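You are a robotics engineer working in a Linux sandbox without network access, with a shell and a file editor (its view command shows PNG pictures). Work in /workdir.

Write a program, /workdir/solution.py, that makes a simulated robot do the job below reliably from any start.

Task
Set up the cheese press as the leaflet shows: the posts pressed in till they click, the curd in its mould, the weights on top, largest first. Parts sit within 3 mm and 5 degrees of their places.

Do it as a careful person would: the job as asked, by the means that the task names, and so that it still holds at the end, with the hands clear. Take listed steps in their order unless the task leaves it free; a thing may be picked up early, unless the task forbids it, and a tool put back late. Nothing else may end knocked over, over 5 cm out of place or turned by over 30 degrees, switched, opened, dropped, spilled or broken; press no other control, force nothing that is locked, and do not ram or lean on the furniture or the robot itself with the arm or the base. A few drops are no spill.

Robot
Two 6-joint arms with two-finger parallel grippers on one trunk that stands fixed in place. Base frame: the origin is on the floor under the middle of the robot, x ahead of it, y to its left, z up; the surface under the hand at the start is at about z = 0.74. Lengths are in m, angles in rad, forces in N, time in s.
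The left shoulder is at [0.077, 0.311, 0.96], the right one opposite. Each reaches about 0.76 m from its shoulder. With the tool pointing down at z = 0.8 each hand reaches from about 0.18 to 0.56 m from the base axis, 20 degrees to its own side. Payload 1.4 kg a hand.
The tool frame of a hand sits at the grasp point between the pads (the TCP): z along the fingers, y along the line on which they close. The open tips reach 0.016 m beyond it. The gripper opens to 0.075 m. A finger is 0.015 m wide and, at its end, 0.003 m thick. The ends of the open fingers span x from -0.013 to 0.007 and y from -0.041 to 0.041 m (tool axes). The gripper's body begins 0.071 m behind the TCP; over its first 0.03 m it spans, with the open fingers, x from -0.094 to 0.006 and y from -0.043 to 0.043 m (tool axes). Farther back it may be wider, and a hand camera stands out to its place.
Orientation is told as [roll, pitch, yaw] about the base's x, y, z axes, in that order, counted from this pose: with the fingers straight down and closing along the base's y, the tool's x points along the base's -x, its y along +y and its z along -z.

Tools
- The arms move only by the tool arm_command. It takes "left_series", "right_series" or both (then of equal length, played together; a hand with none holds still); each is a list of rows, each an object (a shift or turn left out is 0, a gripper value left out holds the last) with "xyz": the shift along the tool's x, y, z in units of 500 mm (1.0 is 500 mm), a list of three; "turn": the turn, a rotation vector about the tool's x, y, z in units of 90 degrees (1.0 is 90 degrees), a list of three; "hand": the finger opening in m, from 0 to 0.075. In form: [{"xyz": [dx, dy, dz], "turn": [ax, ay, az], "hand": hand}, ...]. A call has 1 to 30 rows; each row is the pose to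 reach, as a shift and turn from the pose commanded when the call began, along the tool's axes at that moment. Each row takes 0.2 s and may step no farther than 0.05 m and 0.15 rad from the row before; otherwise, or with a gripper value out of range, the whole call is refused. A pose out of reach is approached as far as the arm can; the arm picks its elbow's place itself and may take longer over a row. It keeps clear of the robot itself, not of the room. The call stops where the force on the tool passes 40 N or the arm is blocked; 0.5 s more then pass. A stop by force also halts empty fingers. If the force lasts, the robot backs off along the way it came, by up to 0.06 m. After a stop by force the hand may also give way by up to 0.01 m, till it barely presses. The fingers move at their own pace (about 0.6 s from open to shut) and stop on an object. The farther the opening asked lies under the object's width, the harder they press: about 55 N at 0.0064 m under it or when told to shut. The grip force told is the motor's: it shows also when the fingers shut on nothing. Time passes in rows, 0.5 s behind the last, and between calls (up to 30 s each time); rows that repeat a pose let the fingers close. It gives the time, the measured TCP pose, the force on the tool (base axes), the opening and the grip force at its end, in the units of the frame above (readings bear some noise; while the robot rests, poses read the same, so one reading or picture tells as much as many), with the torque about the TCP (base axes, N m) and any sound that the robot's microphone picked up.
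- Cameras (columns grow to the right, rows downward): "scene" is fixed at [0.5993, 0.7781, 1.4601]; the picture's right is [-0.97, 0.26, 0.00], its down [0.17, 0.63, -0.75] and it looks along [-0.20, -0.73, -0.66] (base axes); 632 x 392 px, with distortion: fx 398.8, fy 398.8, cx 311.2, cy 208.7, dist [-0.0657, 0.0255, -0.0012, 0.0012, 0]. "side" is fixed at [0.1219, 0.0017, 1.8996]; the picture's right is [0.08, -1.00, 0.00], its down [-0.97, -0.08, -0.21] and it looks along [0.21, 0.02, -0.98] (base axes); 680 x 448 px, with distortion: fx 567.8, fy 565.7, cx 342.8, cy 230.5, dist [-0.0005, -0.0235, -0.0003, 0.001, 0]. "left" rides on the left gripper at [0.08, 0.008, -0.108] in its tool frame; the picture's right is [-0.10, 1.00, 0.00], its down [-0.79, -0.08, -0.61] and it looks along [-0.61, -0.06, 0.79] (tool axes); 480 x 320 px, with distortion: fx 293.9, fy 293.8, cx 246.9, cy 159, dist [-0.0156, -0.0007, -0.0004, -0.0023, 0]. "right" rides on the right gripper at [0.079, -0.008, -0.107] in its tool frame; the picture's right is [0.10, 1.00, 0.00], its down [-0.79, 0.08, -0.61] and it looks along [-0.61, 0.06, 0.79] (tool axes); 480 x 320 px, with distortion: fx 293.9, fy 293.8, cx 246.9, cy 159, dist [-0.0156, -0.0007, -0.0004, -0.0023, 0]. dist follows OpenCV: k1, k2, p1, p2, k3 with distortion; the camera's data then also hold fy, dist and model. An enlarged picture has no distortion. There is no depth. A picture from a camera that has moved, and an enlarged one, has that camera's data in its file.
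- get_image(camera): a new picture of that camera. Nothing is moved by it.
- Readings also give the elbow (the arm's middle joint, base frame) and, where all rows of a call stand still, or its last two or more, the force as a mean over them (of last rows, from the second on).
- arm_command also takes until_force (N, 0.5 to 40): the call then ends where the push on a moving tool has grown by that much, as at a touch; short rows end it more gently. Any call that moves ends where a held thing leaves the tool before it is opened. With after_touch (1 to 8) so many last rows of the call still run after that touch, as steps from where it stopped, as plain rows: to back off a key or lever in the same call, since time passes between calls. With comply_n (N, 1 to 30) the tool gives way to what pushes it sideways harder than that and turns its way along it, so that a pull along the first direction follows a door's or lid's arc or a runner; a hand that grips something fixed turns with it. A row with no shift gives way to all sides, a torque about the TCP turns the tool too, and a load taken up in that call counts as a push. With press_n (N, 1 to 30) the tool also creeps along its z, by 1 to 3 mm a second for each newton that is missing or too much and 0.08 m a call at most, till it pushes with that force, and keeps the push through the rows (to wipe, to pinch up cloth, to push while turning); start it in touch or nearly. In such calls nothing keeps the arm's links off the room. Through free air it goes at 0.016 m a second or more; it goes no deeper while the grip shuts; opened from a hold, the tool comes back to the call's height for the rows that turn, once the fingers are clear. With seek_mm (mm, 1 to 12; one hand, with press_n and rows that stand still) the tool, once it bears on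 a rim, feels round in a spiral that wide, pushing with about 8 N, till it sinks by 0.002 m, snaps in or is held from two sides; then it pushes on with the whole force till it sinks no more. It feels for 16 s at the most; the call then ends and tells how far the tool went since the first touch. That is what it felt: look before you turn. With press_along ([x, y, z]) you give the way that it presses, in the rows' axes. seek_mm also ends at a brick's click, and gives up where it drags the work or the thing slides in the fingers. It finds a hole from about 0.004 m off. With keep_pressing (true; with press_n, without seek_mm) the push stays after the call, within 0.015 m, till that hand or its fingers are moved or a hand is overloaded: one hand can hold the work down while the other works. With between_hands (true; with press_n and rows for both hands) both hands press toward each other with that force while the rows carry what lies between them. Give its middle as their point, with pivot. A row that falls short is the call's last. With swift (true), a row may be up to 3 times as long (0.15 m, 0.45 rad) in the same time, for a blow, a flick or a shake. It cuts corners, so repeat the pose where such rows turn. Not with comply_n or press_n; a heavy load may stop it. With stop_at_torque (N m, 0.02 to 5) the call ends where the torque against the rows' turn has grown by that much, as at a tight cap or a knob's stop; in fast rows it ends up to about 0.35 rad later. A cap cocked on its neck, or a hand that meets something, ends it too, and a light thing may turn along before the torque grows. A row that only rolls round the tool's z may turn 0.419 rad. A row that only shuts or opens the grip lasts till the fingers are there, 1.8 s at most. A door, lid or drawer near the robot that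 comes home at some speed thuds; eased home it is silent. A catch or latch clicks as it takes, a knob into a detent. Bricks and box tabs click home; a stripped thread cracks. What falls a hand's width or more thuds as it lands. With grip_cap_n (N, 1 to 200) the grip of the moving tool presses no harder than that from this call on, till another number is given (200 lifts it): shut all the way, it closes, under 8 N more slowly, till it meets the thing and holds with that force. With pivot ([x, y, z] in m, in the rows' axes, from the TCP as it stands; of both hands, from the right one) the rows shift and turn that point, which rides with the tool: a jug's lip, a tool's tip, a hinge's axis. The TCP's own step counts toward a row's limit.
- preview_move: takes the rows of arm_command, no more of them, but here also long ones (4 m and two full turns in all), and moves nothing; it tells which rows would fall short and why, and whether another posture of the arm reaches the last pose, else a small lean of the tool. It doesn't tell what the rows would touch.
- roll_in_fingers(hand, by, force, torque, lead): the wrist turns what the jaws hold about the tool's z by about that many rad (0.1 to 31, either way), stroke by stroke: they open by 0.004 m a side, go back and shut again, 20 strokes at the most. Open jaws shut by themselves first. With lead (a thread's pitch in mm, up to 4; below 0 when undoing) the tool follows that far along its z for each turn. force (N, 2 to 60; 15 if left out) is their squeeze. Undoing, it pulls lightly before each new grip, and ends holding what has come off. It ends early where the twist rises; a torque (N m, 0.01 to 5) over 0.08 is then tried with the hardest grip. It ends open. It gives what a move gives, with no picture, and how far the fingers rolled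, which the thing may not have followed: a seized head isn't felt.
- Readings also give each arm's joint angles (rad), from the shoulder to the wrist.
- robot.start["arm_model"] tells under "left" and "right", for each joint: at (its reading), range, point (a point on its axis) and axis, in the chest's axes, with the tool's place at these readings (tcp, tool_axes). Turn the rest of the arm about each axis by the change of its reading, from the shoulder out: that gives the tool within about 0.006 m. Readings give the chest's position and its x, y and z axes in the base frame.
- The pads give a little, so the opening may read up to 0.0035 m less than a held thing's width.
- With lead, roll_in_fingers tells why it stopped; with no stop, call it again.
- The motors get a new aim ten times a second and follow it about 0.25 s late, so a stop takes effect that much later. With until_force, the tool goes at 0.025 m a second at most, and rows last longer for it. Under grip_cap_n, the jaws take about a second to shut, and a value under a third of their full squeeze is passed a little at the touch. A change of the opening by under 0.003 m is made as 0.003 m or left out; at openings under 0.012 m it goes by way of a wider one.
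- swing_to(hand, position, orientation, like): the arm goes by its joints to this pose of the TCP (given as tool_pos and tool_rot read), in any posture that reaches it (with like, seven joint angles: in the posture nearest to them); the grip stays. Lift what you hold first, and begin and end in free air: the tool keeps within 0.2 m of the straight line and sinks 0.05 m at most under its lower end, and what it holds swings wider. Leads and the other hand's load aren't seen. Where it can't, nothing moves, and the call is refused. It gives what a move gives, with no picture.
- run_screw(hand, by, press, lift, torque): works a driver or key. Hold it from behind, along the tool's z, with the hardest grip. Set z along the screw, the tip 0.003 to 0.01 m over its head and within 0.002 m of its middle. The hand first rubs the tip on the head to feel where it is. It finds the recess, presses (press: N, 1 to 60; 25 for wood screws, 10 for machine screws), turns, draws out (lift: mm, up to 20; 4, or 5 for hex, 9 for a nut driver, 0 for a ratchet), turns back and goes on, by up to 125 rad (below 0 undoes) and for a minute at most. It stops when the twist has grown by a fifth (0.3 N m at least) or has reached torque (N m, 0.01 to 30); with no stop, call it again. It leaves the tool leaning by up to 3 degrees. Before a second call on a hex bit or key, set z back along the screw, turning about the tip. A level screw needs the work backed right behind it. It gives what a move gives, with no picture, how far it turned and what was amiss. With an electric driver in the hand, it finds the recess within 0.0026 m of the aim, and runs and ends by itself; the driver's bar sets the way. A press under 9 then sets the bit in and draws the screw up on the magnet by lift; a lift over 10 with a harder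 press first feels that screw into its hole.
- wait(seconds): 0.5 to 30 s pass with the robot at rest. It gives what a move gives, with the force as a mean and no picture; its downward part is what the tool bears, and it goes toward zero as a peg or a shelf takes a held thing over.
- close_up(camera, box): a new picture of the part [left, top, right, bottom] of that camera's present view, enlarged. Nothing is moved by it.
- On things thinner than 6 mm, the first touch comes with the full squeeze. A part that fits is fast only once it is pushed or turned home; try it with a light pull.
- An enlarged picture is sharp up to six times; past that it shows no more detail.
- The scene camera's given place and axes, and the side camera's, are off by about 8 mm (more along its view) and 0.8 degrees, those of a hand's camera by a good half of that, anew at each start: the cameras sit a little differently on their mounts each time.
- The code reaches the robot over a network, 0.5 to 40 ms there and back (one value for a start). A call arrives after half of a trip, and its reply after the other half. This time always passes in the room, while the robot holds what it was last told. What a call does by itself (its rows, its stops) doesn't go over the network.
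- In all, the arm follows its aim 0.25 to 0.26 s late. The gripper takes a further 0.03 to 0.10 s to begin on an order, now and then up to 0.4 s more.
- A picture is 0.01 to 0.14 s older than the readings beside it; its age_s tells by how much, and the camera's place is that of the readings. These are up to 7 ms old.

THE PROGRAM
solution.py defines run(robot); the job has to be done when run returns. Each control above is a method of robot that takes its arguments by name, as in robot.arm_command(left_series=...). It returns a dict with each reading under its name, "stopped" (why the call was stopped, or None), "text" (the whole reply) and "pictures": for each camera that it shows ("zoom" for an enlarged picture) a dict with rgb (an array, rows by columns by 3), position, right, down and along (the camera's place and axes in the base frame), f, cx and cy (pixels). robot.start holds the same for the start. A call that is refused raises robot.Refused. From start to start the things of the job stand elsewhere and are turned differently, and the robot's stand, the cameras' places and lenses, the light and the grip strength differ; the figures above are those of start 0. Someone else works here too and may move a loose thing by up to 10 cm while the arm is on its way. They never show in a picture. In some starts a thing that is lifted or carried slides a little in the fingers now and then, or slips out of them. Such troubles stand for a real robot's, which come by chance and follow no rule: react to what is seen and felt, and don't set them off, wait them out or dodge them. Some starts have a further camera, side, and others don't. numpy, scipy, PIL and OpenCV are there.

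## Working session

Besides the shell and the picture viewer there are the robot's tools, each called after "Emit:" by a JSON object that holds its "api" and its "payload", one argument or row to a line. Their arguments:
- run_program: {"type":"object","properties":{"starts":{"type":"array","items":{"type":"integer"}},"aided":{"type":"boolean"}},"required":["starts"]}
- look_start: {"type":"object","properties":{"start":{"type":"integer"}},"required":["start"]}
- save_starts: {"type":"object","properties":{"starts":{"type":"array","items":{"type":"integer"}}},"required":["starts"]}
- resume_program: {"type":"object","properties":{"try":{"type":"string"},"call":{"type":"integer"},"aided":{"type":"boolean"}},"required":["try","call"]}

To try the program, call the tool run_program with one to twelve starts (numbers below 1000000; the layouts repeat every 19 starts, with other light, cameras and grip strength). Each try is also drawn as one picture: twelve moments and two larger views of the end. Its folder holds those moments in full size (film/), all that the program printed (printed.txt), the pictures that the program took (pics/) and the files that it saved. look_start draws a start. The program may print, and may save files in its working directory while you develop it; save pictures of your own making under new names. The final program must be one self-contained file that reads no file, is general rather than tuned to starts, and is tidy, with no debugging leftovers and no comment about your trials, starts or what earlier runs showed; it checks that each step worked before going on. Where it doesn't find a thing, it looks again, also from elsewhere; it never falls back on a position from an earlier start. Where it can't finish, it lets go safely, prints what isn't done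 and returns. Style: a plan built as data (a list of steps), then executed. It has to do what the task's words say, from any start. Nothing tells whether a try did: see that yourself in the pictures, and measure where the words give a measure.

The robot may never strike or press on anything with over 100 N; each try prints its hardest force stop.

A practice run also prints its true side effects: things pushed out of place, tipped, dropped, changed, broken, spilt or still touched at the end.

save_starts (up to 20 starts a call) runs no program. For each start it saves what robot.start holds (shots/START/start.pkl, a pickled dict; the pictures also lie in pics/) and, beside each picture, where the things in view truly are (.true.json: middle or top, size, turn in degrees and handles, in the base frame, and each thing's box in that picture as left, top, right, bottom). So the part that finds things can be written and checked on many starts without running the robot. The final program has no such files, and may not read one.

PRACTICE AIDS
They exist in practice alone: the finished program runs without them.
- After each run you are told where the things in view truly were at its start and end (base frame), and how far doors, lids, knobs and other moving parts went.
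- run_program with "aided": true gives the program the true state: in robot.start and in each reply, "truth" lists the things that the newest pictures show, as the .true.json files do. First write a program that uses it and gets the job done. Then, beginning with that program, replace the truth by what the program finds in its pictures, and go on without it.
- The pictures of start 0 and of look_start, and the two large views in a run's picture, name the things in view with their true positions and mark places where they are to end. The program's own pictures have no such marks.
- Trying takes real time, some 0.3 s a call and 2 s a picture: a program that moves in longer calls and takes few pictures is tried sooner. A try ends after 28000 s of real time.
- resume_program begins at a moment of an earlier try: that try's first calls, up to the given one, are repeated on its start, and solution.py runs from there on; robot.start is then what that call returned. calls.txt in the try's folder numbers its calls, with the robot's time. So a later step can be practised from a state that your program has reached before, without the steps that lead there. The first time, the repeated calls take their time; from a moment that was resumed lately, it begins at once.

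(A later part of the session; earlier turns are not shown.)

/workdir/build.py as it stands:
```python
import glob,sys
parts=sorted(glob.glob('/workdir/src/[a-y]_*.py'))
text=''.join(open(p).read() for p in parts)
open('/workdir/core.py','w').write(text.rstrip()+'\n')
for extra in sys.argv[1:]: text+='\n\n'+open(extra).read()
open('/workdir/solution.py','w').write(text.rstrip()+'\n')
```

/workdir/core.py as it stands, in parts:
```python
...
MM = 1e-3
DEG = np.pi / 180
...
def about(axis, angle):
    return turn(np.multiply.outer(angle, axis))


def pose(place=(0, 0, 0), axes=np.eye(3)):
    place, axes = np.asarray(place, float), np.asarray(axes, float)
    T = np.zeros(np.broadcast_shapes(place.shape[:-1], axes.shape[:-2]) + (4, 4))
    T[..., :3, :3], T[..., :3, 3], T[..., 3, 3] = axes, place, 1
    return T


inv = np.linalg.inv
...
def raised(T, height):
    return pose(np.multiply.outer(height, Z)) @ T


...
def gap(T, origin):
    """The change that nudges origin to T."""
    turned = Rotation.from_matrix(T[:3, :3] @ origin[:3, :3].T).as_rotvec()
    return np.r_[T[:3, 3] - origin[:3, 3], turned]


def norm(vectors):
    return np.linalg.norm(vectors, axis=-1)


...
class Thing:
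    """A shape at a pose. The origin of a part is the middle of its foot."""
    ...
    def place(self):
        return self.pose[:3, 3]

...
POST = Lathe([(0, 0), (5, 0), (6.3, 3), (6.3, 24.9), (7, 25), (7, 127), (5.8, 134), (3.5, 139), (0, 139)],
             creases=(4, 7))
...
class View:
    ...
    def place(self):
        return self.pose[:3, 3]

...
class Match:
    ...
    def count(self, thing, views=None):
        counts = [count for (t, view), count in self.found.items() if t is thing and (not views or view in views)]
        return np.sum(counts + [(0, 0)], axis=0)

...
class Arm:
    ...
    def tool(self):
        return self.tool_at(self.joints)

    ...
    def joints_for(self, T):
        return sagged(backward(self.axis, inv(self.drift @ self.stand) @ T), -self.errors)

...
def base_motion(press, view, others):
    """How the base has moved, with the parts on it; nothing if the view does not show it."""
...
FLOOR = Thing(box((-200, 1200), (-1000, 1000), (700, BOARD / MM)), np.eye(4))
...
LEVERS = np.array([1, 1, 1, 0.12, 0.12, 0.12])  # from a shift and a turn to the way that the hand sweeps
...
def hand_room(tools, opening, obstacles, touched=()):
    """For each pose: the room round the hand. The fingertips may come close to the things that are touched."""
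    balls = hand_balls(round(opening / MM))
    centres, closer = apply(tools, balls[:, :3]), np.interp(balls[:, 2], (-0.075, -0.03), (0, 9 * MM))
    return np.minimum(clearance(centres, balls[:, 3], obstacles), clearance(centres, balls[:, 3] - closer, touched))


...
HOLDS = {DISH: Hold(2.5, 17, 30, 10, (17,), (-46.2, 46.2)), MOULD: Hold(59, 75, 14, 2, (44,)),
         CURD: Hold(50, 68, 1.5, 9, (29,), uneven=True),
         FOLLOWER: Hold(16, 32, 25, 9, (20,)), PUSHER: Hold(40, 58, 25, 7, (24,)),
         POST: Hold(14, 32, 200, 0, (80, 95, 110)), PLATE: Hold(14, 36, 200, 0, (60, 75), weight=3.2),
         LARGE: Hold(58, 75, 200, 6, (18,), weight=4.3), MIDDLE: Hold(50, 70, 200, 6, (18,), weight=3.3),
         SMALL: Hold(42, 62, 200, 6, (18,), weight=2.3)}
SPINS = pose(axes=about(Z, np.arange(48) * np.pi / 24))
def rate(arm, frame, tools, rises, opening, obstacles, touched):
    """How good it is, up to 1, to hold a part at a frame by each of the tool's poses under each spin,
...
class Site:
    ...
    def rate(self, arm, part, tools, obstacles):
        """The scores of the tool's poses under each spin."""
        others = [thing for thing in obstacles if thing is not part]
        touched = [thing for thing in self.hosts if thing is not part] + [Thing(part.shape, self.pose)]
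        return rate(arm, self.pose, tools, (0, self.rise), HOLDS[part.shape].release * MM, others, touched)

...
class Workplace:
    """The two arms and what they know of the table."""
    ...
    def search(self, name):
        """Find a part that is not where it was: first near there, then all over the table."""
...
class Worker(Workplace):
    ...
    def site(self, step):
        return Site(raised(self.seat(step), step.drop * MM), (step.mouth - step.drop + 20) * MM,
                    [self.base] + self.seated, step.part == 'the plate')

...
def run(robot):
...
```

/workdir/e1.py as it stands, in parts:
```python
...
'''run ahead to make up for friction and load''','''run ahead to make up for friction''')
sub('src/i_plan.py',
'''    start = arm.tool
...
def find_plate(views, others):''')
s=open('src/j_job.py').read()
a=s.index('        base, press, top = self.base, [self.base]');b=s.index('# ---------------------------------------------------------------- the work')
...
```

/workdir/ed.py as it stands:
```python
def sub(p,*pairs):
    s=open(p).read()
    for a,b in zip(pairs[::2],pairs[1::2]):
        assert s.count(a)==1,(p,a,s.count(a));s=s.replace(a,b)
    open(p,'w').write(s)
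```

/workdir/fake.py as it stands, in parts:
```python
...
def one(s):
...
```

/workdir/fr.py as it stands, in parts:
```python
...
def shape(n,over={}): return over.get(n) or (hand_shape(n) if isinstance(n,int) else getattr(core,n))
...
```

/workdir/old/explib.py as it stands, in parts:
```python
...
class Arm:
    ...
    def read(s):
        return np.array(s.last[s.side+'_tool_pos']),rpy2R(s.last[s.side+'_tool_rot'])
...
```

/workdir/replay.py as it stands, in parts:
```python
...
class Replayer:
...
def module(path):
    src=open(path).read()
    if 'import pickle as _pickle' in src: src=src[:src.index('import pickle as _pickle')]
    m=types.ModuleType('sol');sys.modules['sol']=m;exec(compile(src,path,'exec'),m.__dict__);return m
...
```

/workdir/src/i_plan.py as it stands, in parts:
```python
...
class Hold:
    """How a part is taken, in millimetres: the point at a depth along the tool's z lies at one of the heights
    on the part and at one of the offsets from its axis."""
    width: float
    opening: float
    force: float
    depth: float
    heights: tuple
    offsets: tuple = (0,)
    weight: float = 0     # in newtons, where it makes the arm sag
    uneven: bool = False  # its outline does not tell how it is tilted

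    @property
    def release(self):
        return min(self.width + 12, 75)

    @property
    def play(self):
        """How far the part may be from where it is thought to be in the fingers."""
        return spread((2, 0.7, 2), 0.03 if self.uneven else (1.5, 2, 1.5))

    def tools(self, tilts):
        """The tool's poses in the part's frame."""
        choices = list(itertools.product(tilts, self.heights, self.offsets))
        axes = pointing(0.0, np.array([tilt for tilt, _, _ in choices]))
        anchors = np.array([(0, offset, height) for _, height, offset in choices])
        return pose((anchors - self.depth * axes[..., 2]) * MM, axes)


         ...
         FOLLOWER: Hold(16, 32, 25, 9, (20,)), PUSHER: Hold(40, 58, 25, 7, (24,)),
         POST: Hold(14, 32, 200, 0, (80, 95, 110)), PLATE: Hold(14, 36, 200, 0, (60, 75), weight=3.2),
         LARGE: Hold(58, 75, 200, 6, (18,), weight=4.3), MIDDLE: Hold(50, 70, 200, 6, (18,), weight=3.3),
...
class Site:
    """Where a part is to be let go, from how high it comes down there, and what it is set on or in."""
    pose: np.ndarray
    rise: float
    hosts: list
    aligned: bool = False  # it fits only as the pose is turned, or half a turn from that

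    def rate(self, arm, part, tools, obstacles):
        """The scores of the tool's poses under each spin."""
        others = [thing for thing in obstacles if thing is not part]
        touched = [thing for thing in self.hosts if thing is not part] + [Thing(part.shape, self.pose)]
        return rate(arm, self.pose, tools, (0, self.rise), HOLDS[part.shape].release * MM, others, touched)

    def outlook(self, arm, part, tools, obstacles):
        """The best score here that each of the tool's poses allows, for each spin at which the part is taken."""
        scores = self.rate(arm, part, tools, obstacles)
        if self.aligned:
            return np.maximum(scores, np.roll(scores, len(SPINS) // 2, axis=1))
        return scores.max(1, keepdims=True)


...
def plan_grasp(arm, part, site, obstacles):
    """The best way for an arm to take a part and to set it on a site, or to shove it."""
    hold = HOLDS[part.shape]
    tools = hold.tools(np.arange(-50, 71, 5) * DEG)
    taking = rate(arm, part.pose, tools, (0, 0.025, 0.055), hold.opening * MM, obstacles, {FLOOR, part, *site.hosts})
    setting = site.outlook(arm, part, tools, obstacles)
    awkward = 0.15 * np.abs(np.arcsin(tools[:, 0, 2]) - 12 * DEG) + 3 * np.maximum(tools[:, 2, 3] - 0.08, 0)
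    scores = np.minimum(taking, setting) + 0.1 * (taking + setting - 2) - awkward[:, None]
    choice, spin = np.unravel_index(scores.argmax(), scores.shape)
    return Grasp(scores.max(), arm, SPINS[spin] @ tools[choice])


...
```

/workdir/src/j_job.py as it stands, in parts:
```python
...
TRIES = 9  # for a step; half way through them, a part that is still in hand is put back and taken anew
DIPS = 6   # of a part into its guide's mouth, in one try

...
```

```bash
cd /workdir; cat > t30.py <<'E'
from fake import *
import fake
np.set_printoptions(precision=2,suppress=True,linewidth=200)
pg=core.plan_grasp
def spy(arm,part,site,obstacles):
    g=pg(arm,part,site,obstacles)
    if isinstance(site,Site) and (g.score<0.7 or part.shape is POST and len(sys.argv)>2):
        hold=HOLDS[part.shape];T=part.pose@g.tool
        q=arm.joints_for(np.array([T,raised(T,.055)]))
        room=hand_room(T[None],hold.opening*MM,[o for o in obstacles if o not in {FLOOR,part,*site.hosts}],[FLOOR,part])
        sc=site.rate(arm,part,g.tool[None],obstacles)[0];qs=arm.joints_for(raised(site.pose,site.rise)@SPINS[sc.argmax()]@g.tool)
        print('  r%.0f %s score %.2f tilt %.0f'%(part.shape.radius*1e3,arm.side,g.score,-np.degrees(np.arcsin(g.tool[2,0]))),'place',part.place[:2],'q',q[1],'room',room*1e3,'site %.2f'%sc.max(),qs,flush=True)
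    return g
core.plan_grasp=spy
for s in eval(sys.argv[1]): print(one(s),flush=True)
E
OMP_NUM_THREADS=1 python t30.py '[6,15]' p > /tmp/a.txt & OMP_NUM_THREADS=1 python t30.py '[11,18]' > /tmp/b.txt; wait; uniq /tmp/a.txt; uniq /tmp/b.txt
```

```text
  r7 left score 0.87 tilt 60 place [0.61 0.19] q [-0.18  0.58  1.81 -0.3  -0.07 -0.04] room [16.47] site 0.99 [-0.65  0.86  1.36 -0.12  0.11  0.06]
  r7 left score 0.92 tilt 40 place [0.61 0.25] q [-0.08  0.69  1.39  0.36 -0.03 -0.04] room [16.6] site 1.00 [-0.38  0.72  1.37  0.35 -0.01 -0.01]
  r7 left score 0.92 tilt 40 place [0.61 0.31] q [ 0.02  0.68  1.4   0.36 -0.01 -0.02] room [16.64] site 1.00 [-0.73  0.72  1.38  0.35 -0.04 -0.05]
  r7 left score 0.92 tilt 40 place [0.61 0.37] q [0.13 0.7  1.37 0.37 0.   0.  ] room [16.64] site 1.00 [-0.46  0.38  1.91  0.15 -0.04 -0.05]
  r25 right score 0.29 tilt 40 place [ 0.35 -0.32] q [ 0.16 -0.05  2.79 -0.28 -0.58 -0.79] room [6.15] site 0.63 [ 0.6   0.68  0.95  0.81 -0.05 -0.06]
6 ['the curd staged [400. 280. 750.]', 'Pr0.8/40', 'Pl0.8/35', 'Pr0.9/20', 'Pl0.9/15', 'the middle weight g0.3'] calls 439 t 18
  r7 left score 0.95 tilt 30 place [0.56 0.29] q [-0.02  0.62  1.43  0.56  0.01  0.02] room [15.62] site 1.00 [-0.54  0.67  1.39  0.56 -0.   -0.  ]
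  r7 left score 0.96 tilt 25 place [0.56 0.35] q [0.1  0.71 1.26 0.74 0.01 0.03] room [15.08] site 1.00 [-0.34  0.68  1.35  0.68  0.02  0.05]
  r7 left score 0.95 tilt 30 place [0.56 0.41] q [0.21 0.67 1.36 0.6  0.03 0.04] room [15.62] site 1.00 [-0.66  0.11  2.19  0.32 -0.01 -0.01]
  r7 left score 0.93 tilt 35 place [0.56 0.47] q [0.32 0.66 1.4  0.47 0.04 0.06] room [16.77] site 1.00 [-0.35 -0.04  2.37  0.19 -0.03 -0.05]
  r25 right score 0.11 tilt 35 place [ 0.31 -0.27] q [ 0.49 -0.19  2.85  0.02 -0.76 -1.31] room [4.69] site 0.32 [0.83 0.8  0.71 1.02 0.04 0.06]
  r25 left score 0.24 tilt 35 place [ 0.31 -0.27] q [-1.29  1.05  1.05  0.29  0.48  0.09] room [4.69] site 1.00 [-0.48  0.16  1.66  0.72  0.04  0.06]
  r25 right score 0.11 tilt 35 place [ 0.31 -0.27] q [ 0.49 -0.19  2.85  0.02 -0.76 -1.31] room [4.69] site 0.32 [0.83 0.8  0.71 1.02 0.04 0.06]
15 ['Pl0.9/25', 'Pl0.9/10', 'the middle weight staged [ 400. -280.  750.]'] calls 399 t 22
  r25 right score 0.50 tilt -45 place [ 0.31 -0.4 ] q [-0.25  0.8   1.58  1.29 -0.13  0.21] room [11.96] site 0.68 [ 0.37  0.72  1.09  1.17  0.77 -1.79]
11 ['Pr0.9/30', 'Pr0.9/10', 'Pl0.9/20', 'Pl0.9/10', 'the middle weight g0.5'] calls 395 t 22
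  r29 right score 0.30 tilt -30 place [ 0.31 -0.27] q [ 0.14  0.5   1.93  0.98 -0.03 -0.02] room [12.17] site 0.47 [ 0.41  0.75  0.9   1.33  0.5  -1.88]
18 ['Pr0.9/30', 'Pr0.9/10', 'Pl0.9/25', 'Pl0.9/10', 'the large weight g0.3'] calls 385 t 21
```

```bash
cd /workdir; cat > t31.py <<'E'
import glob,re,sys,numpy as np,collections
R=collections.defaultdict(list)
for f in sorted(sum((glob.glob(f'runs/{p}_*/notes.txt') for p in sys.argv[1:]),[])):
    for blk in re.split(r'(?m)^(?=#\d+ =====)',open(f).read())[1:]:
        if 'Put post' not in blk.split('\n')[0]: continue
        g=re.search(r'grasp \w+ score (\S+) tilt (\S+) h (\S+)',blk);m=re.findall(r'meas (\d+)/(\d+) (\d+)/(\d+) (\d+)/(\d+) (\d+)/(\d+)',blk)
        if not g or not m: continue
        R[int(g.group(2))].append((blk.count('caught'),blk.count('trouble'),len(m),int(g.group(3)),*np.median(np.array(m,int),0)))
for t in sorted(R): a=np.array(R[t]);print(t,len(a),'caught %d trouble %d meas %.1f h %.0f'%(a[:,0].sum(),a[:,1].sum(),a[:,2].mean(),a[:,3].mean()),a[:,4:].mean(0).round())
E
python t31.py 022 023 024 025 026 027 028
```

```text
15 78 caught 16 trouble 8 meas 4.7 h 80 [ 48.  55.  36.  43.  70.  73. 118. 120.]
20 14 caught 4 trouble 0 meas 4.4 h 80 [ 48.  53.  36.  42.  57.  59. 139. 142.]
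25 9 caught 4 trouble 0 meas 5.2 h 80 [ 53.  59.  38.  44.  60.  63. 138. 143.]
30 15 caught 5 trouble 0 meas 4.7 h 80 [ 53.  59.  37.  43.  56.  59. 126. 128.]
35 12 caught 0 trouble 0 meas 4.5 h 88 [ 47.  52.  40.  47.  42.  44. 128. 131.]
40 1 caught 0 trouble 0 meas 4.0 h 110 [ 40.  44.  44.  54.  28.  30. 122. 122.]
45 1 caught 12 trouble 1 meas 26.0 h 80 [ 47.  53.  40.  46.  20.  20. 149. 155.]
50 2 caught 0 trouble 7 meas 2.5 h 80 [ 49.  54.  34.  38.   8.   8. 152. 158.]
```

```bash
cd /workdir; grep -n "grasp.*tilt \(45\|50\|40\) " runs/02[2-8]_*/notes.txt | grep "h \(8\|9\|11\)" | head -20; f=$(grep -l "grasp left.*tilt 45 h 80" runs/02[2-8]_*/notes.txt | head -1); echo $f; grep -A75 "grasp left.*tilt 45 h 80" $f | cut -c1-170 | head -80
```

```text
runs/022_start96/notes.txt:151:#477 grasp left score 0.90 tilt 50 h 80
runs/022_start96/notes.txt:156:#485 grasp left score 0.90 tilt 50 h 80
runs/022_start96/notes.txt:160:#493 grasp left score 0.90 tilt 50 h 80
runs/022_start96/notes.txt:164:#501 grasp left score 0.90 tilt 50 h 80
runs/022_start96/notes.txt:168:#508 grasp left score 0.90 tilt 50 h 80
runs/022_start96/notes.txt:172:#515 grasp left score 0.90 tilt 50 h 80
runs/025_start115/notes.txt:140:#447 grasp left score 0.56 tilt 40 h 110
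runs/025_start120/notes.txt:102:#371 grasp left score 0.91 tilt 45 h 80
runs/028_start120/notes.txt:106:#374 grasp left score 0.90 tilt 50 h 80
runs/028_start139/notes.txt:107:#393 grasp left score 0.90 tilt 50 h 80
runs/025_start120/notes.txt
#371 grasp left score 0.91 tilt 45 h 80
#374 spot q 0.74 [-1.6 -2.7  0.3] lean 0.0 z 749.5
#379 spot q 0.74 [ 1.5  0.4 -0.2] lean 0.0 z 749.3
#382 closed 13.0 mm 56.7 N
#389 grip q 0.81 [ 2.7  0.1 -3.4  0.1  0.8 -0.1] open 13.0
#389 meas 50/53 38/43 0/0 145/151 hand [-0.7 -0.4 -1.1] off [-1.6  1.9 52.6] lean 0.5
#396 settled [-1.2 -0.4 -0.4]
#398 meas 47/53 41/45 22/23 147/155 hand [ 1.7  2.6 -2.1] off [ 3.3  2.7 20.8] lean 0.7
#405 settled [-0.7  2.6 -4.4]
#407 meas 48/53 39/46 11/12 154/159 hand [-0.4 -0.5 -0.4] off [-0.6 -2.6 26.9] lean 0.2
#413 settled [-0.2 -0.  -0.3]
#415 meas 46/53 40/46 22/23 147/155 hand [ 1.5  1.5 -0.4] off [ 2.3  1.2 22.1] lean 0.5
#419 settled [ 0.5 -0.2 -0.1]
#421 meas 47/53 37/46 25/25 147/153 hand [ 0.7  1.3 -1.3] off [ 0.   1.8 21.4] lean 0.4
#424 caught [ 2.4 -0.6 17.1] [ 6.3 -5.   1.9]
#431 settled [ 1.1 -0.1  2. ]
#433 meas 47/53 42/46 25/25 144/152 hand [ 0.2  0.2 -0.1] off [-1.4  0.5 20.7] lean 0.5
#437 settled [0.3 0.3 0.5]
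#439 meas 49/53 38/46 23/24 148/153 hand [0.2 0.  0.4] off [-0.  -0.4 22.3] lean 0.2
#442 caught [ 2.4 -3.  16.7] [ 5.  -4.1  0.9]
#444 settled [-0.4  0.2 -1.4]
#446 meas 45/53 35/46 19/20 148/154 hand [-0.5 -0.6 -0.1] off [-0.6 -0.6 23.7] lean 0.5
#448 caught [ 1.7 -0.9 17.1] [ 2.  -1.3 -0.9]
#450 settled [-0.4  0.1  0.9]
#452 meas 45/53 38/46 22/23 147/153 hand [-0.7 -1.2  0.2] off [-0.6 -1.3 22. ] lean 0.4
#454 settled [ 0.2  0.6 -0.9]
#456 meas 47/53 37/46 21/21 147/156 hand [ 0.1  0.2 -0.1] off [ 0.1 -0.4 23.2] lean 0.2
#460 caught [ 3.2 -2.  16. ] [ 2.6 -0.9  1.5]
#467 settled [ 2.2 -1.1  4.8]
#469 meas 42/52 33/39 24/25 144/149 hand [-0.4 -0.3  0.3] off [-3.6  1.1 18.2] lean 1.1
#471 settled [ 0.2  0.3 -0.1]
#473 meas 49/53 40/46 19/19 149/154 hand [ 0.2 -0.2  0.7] off [-0.  -0.5 23.3] lean 0.5
#477 caught [ 4.  -2.8 17.6] [ 1.1 -1.1  1.9]
#479 settled [-0.5 -0.4 -1.5]
#481 meas 46/52 42/46 20/20 147/152 hand [-0.5  0.1 -1.2] off [-1.2  1.1 22.7] lean 1.2
#484 settled [-0.5  0.  -0.2]
#486 meas 44/52 39/46 16/17 149/155 hand [0.5 0.1 0.4] off [ 0.9  0.1 23.3] lean 0.2
#490 caught [ 1.  -0.5 13.3] [-1.9  3.3  0. ]
#490 trouble it is caught on the way down
#495 base 0.9455782312925171 [-0.1  0.8  0.   0.   0.   2.7]
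#500 meas 49/52 40/45 0/0 150/155 hand [ 0.  -0.5  0.8] off [ 1.7 -4.3 48.7] lean 1.8
#507 settled [ 1.3 -0.5  3.6]
#509 meas 50/54 39/47 29/29 145/151 hand [-1.7 -2.7  0.2] off [-3.7 -2.  19.4] lean 0.3
#514 settled [ 0.6 -0.   0.3]
#516 meas 50/54 45/47 19/19 152/156 hand [ 0.5 -0.3  0.7] off [-0.2 -0.3 23.1] lean 0.2
#520 caught [ 2.  -1.6 14.9] [-9.   6.6  1.5]
#522 settled [-0.1  0.5 -0.1]
#524 meas 47/53 42/46 20/21 153/158 hand [ 0.3  0.2 -0.2] off [-1.5  0.8 22.5] lean 1.7
#527 settled [ 0.2 -0.1 -0.9]
#529 meas 46/53 39/46 13/13 154/158 hand [ 0.3 -0.2  0.5] off [-0.  -0.1 24.1] lean 0.5
#533 caught [ 0.2 -0.2 12.5] [-0.2  0.8  0.1]
#540 settled [-0.2  0.3 -2.9]
#542 meas 47/53 40/46 11/14 151/157 hand [-0.4  0.  -0.9] off [ 0.2 -0.8 24.3] lean 0.2
#544 caught [ 1.6 -1.8 20.9] [-0.4  0.2  0.1]
#551 settled [-1.3  1.2 -5. ]
#553 meas 47/53 40/46 7/7 159/162 hand [ 0.2  0.6 -0.4] off [ 1.1 -0.4 27.2] lean 0.1
#560 settled [-0.5 -0.1  0.1]
#562 meas 46/53 42/46 17/18 150/156 hand [-0.2 -0.5 -0.1] off [ 0.2 -0.5 22.3] lean 0.1
#564 caught [-0.9 -1.2 18.8] [ 3.7 -2.6  0.4]
#568 settled [-0.2  0.5  0.2]
#570 meas 46/53 41/46 15/15 152/157 hand [ 0.6 -0.1  0.7] off [ 0.9 -0.8 23. ] lean 0.3
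#571 settled [ 0.  -0.2  0.2]
#573 meas 46/53 43/46 19/20 153/157 hand [ 0.   0.1 -0.3] off [-0.2  0.4 22.1] lean 0.1
#576 caught [ 1.3 -1.7 16.6] [-5.8  4.3  1.4]
#577 settled [-0.5 -0.5  1.1]
#579 meas 47/53 42/47 22/22 150/155 hand [-0.3 -0.3 -0.2] off [ 0.   0.2 21.2] lean 0.2
#585 down [-0.5 -1.   0.5] F [-1.2  0.9 -0.9]
#587 meas 38/45 25/31 57/59 156/162 hand [1.  1.2 1.3] off [0.1 0.7 1.9] lean 0.2
#591 insp 63/71 42/49 0/0 157/164 hand [-1.3  1.1  0.8] off [ 0.9  2.1 -0.2] lean 0.6
#591 ===== Press post 1
#592 grasp right score 0.86 tilt 30 h 80
#595 spot q 0.75 [-0.   0.5  0. ] lean 0.0 z 756.5
#599 spot q 0.81 [ 0.2 -1.2 -0.1] lean 0.0 z 756.4
#600 closed 13.0 mm 57.5 N
#601 pushed 14 [ 0.5 -1.3  0.6]
#602 pushed 20 [-0.3 -1.1 -0.7]
```

```bash
cd /workdir; cat > e2.py <<'E'
from ed import sub
sub('src/i_plan.py','(80, 95, 110)','(80, 68, 95, 110)',
'''    scores = np.minimum(taking, setting) + 0.1''','''    foot = inv(tools @ arm.mount)[:, :3, 3]
    awkward += np.maximum(-foot[:, 1] / foot[:, 2] - 0.45, 0) * site.watched
    scores = np.minimum(taking, setting) + 0.1''',
'''    aligned: bool = False  # it fits only as the pose is turned, or half a turn from that
''','''    aligned: bool = False  # it fits only as the pose is turned, or half a turn from that
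    watched = True         # the hand's camera should have the part's foot in view
''','''    force: float
    hosts: list

''','''    force: float
    hosts: list
    watched = False

''')
sub('src/j_job.py','DIPS = 6 ','DIPS = 4 ')
E
python e2.py; python build.py devlog.py; sed -i "s/score %.2f tilt %.0f'%(part.shape.radius\*1e3,arm.side,g.score,/h%.0f score %.2f tilt %.0f'%(part.shape.radius*1e3,arm.side,g.tool[2,3]*1e3,g.score,/; s/part.shape is POST and len/part.shape in (POST,PLATE) and len/" t30.py; OMP_NUM_THREADS=1 python t30.py '[6,15,1]' p > /tmp/a.txt & OMP_NUM_THREADS=1 python t30.py '[11,18,0]' p > /tmp/b.txt; wait; uniq /tmp/a.txt | cut -c1-190; uniq /tmp/b.txt | cut -c1-190
```

```text
  r7 left h68 score 0.68 tilt 60 place [0.61 0.19] q [-0.18  0.6   1.83 -0.34 -0.07 -0.04] room [14.78] site 0.92 [-0.73  0.95  1.21  0.02  0.51  0.33]
  r7 left h68 score 0.89 tilt 40 place [0.61 0.25] q [-0.08  0.71  1.41  0.32 -0.03 -0.04] room [14.36] site 0.97 [-0.38  0.74  1.4   0.31 -0.01 -0.01]
  r7 left h68 score 0.88 tilt 40 place [0.61 0.31] q [ 0.02  0.7   1.43  0.32 -0.01 -0.02] room [14.36] site 0.97 [-0.73  0.73  1.41  0.31 -0.04 -0.05]
  r7 left h68 score 0.88 tilt 40 place [0.61 0.37] q [0.13 0.71 1.4  0.33 0.   0.  ] room [14.36] site 0.97 [-0.46  0.41  1.93  0.1  -0.04 -0.05]
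  r7 left h68 score 0.86 tilt 45 place [0.56 0.19] q [-0.21  0.51  1.78  0.06 -0.04 -0.04] room [12.94] site 0.99 [-0.69  0.8   1.34  0.24  0.17  0.17]
  r7 left h80 score 0.93 tilt 30 place [0.56 0.25] q [-0.1   0.63  1.42  0.57 -0.02 -0.03] room [15.37] site 1.00 [-0.8   0.72  1.31  0.59 -0.02 -0.03]
  r7 left h80 score 0.96 tilt 25 place [0.56 0.31] q [ 0.02  0.7   1.28  0.73 -0.01 -0.02] room [15.08] site 1.00 [-0.42  0.59  1.49  0.62 -0.01 -0.02]
  r7 left h80 score 0.96 tilt 25 place [0.56 0.37] q [ 0.14  0.72  1.24  0.74 -0.   -0.01] room [15.08] site 1.00 [-0.58  0.31  1.91  0.48  0.    0.01]Traceback (most recent call last):
  File "/workdir/t30.py", line 15, in <module>
    for s in eval(sys.argv[1]): print(one(s),flush=True)
                                      ~~~^^^
  File "/workdir/fake.py", line 46, in one
    try: P.do(step)
         ~~~~^^^^^^
  File "/workdir/core.py", line 1712, in do
    return action(step)
  File "/workdir/core.py", line 1754, in put
    self.take(step.part, self.site(step))
    ~~~~~~~~~^^^^^^^^^^^^^^^^^^^^^^^^^^^^
  File "/workdir/core.py", line 1777, in take
    grasp, view = self.look_over(name, site)
                  ~~~~~~~~~~~~~~^^^^^^^^^^^^
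  File "/workdir/core.py", line 1804, in look_over
    grasp = plan_grasp(self.nearer(part.place), part, site, self.obstacles)
  File "/workdir/t30.py", line 12, in spy
    print('  r%.0f %s h%.0f score %.2f tilt %.0f'%(part.shape.radius*1e3,arm.side,g.tool[2,3]*1e3,g.score,-np.degrees(np.arcsin(g.tool[2,0]))),'place',part.place[:2],'q',q[1],'room',room*1e3,'site %.2f'%sc.max(),qs,flush=True)
                                                   ^^^^^^^^^^^^^^^^^
AttributeError: 'Group' object has no attribute 'radius'
Traceback (most recent call last):
  File "/workdir/t30.py", line 15, in <module>
    for s in eval(sys.argv[1]): print(one(s),flush=True)
                                      ~~~^^^
  File "/workdir/fake.py", line 46, in one
    try: P.do(step)
         ~~~~^^^^^^
  File "/workdir/core.py", line 1712, in do
    return action(step)
  File "/workdir/core.py", line 1754, in put
    self.take(step.part, self.site(step))
    ~~~~~~~~~^^^^^^^^^^^^^^^^^^^^^^^^^^^^
  File "/workdir/core.py", line 1777, in take
    grasp, view = self.look_over(name, site)
                  ~~~~~~~~~~~~~~^^^^^^^^^^^^
  File "/workdir/core.py", line 1804, in look_over
    grasp = plan_grasp(self.nearer(part.place), part, site, self.obstacles)
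  File "/workdir/t30.py", line 12, in spy
    print('  r%.0f %s h%.0f score %.2f tilt %.0f'%(part.shape.radius*1e3,arm.side,g.tool[2,3]*1e3,g.score,-np.degrees(np.arcsin(g.tool[2,0]))),'place',part.place[:2],'q',q[1],'room',room*1e3,'site %.2f'%sc.max(),qs,flush=True)
                                                   ^^^^^^^^^^^^^^^^^
AttributeError: 'Group' object has no attribute 'radius'
```

```bash
cd /workdir; sed -i 's/part.shape.radius\*1e3/part.shape.size*1e3/' t30.py; cat > t32.py <<'E'
"""base_motion under perturbations, on the views that check_base took"""
import sys,glob,copy,time,numpy as np,multiprocessing as mp
import replay,core
from core import *
np.set_printoptions(precision=1,suppress=True,linewidth=200)
def one(run):
    m=replay.module(run+'/sol.py');r=replay.Replayer(run);S=[];m.print=lambda *a:None
    cb=m.Workplace.check_base
    def spy(self,arm):
        look=arm.look;got=[]
        arm.look=lambda *a:(got.append(look(*a)),got.append(copy.copy(got[0])),got[0])[2]
        cb(self,arm);del arm.look
        if got: S.append((got[1],[copy.copy(t) for t in [self.base]+self.seated],[copy.copy(t) for t in self.scenery if t is not self.base and t not in self.seated]))
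        if len(S)>=3: raise replay.Done
    m.Workplace.check_base=spy
    try: m.run(r)
    except replay.Done: pass
    names={id(v):k for k,v in m.__dict__.items() if k.isupper() and hasattr(v,'edges')};out=[]
    conv=lambda t:Thing(getattr(core,names[id(t.shape)]) if id(t.shape) in names else t.shape,t.pose)
    rng=np.random.default_rng(0)
    for view,press,others in S:
        press=[conv(t) for t in press];others=[conv(t) for t in others];o=[];t0=time.time()
        for d,a in((0,0),(.03,4),(.06,8),(.06,-15),(.1,0),(.1,20)):
            h=rng.uniform(0,6.3);c=press[0].place;P=pose(c+[d*np.cos(h),d*np.sin(h),0],about(Z,a*DEG))@pose(-c)
            pp=[Thing(t.shape,P@t.pose) for t in press];M=base_motion(pp,view,others)
            o.append('none' if np.array_equal(M,np.eye(4)) else '%.1f'%(norm(gap(M@pp[0].pose,press[0].pose)*LEVERS)*1e3))
        out.append(f'{run[-8:]} n={len(press)} {o} {time.time()-t0:.0f}s')
    return '\n'.join(out)
with mp.Pool(2) as P:
    for l in P.imap(one,['runs/028_start%d'%i for i in (120,134,145,139,141,147)]): print(l,flush=True)
E
time OMP_NUM_THREADS=1 timeout 570 python t32.py
```

```text
start120 n=6 ['1.1', '1.1', '1.1', '1.0', '1.1', 'none'] 1s
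start120 n=6 ['63.4', '63.4', '63.5', '63.5', '63.4', 'none'] 1s
start120 n=6 ['63.6', '63.7', '63.7', '63.6', '63.6', '63.6'] 1s
start134 n=11 ['1.5', '1.4', 'none', 'none', 'none', 'none'] 1s
start134 n=11 ['1.6', 'none', '1.5', 'none', 'none', 'none'] 1s
start134 n=11 ['1.9', '4.0', '1.9', '3.9', 'none', '1.9'] 1s
start145 n=1 ['0.9', '0.9', '0.9', '0.9', '0.9', '0.9'] 1s
start145 n=8 ['1.7', '1.6', '1.6', '1.7', '1.7', '1.6'] 1s
start139 n=3 ['0.3', '0.3', '0.2', '0.3', 'none', 'none'] 1s
start141 n=3 ['1.4', '1.5', '1.5', '1.3', '1.3', '1.4'] 1s
start147 n=1 ['0.8', '0.8', '0.9', '0.7', '0.8', '0.8'] 1s
real	6m29.594s
user	12m28.983s
sys	0m2.613s
```

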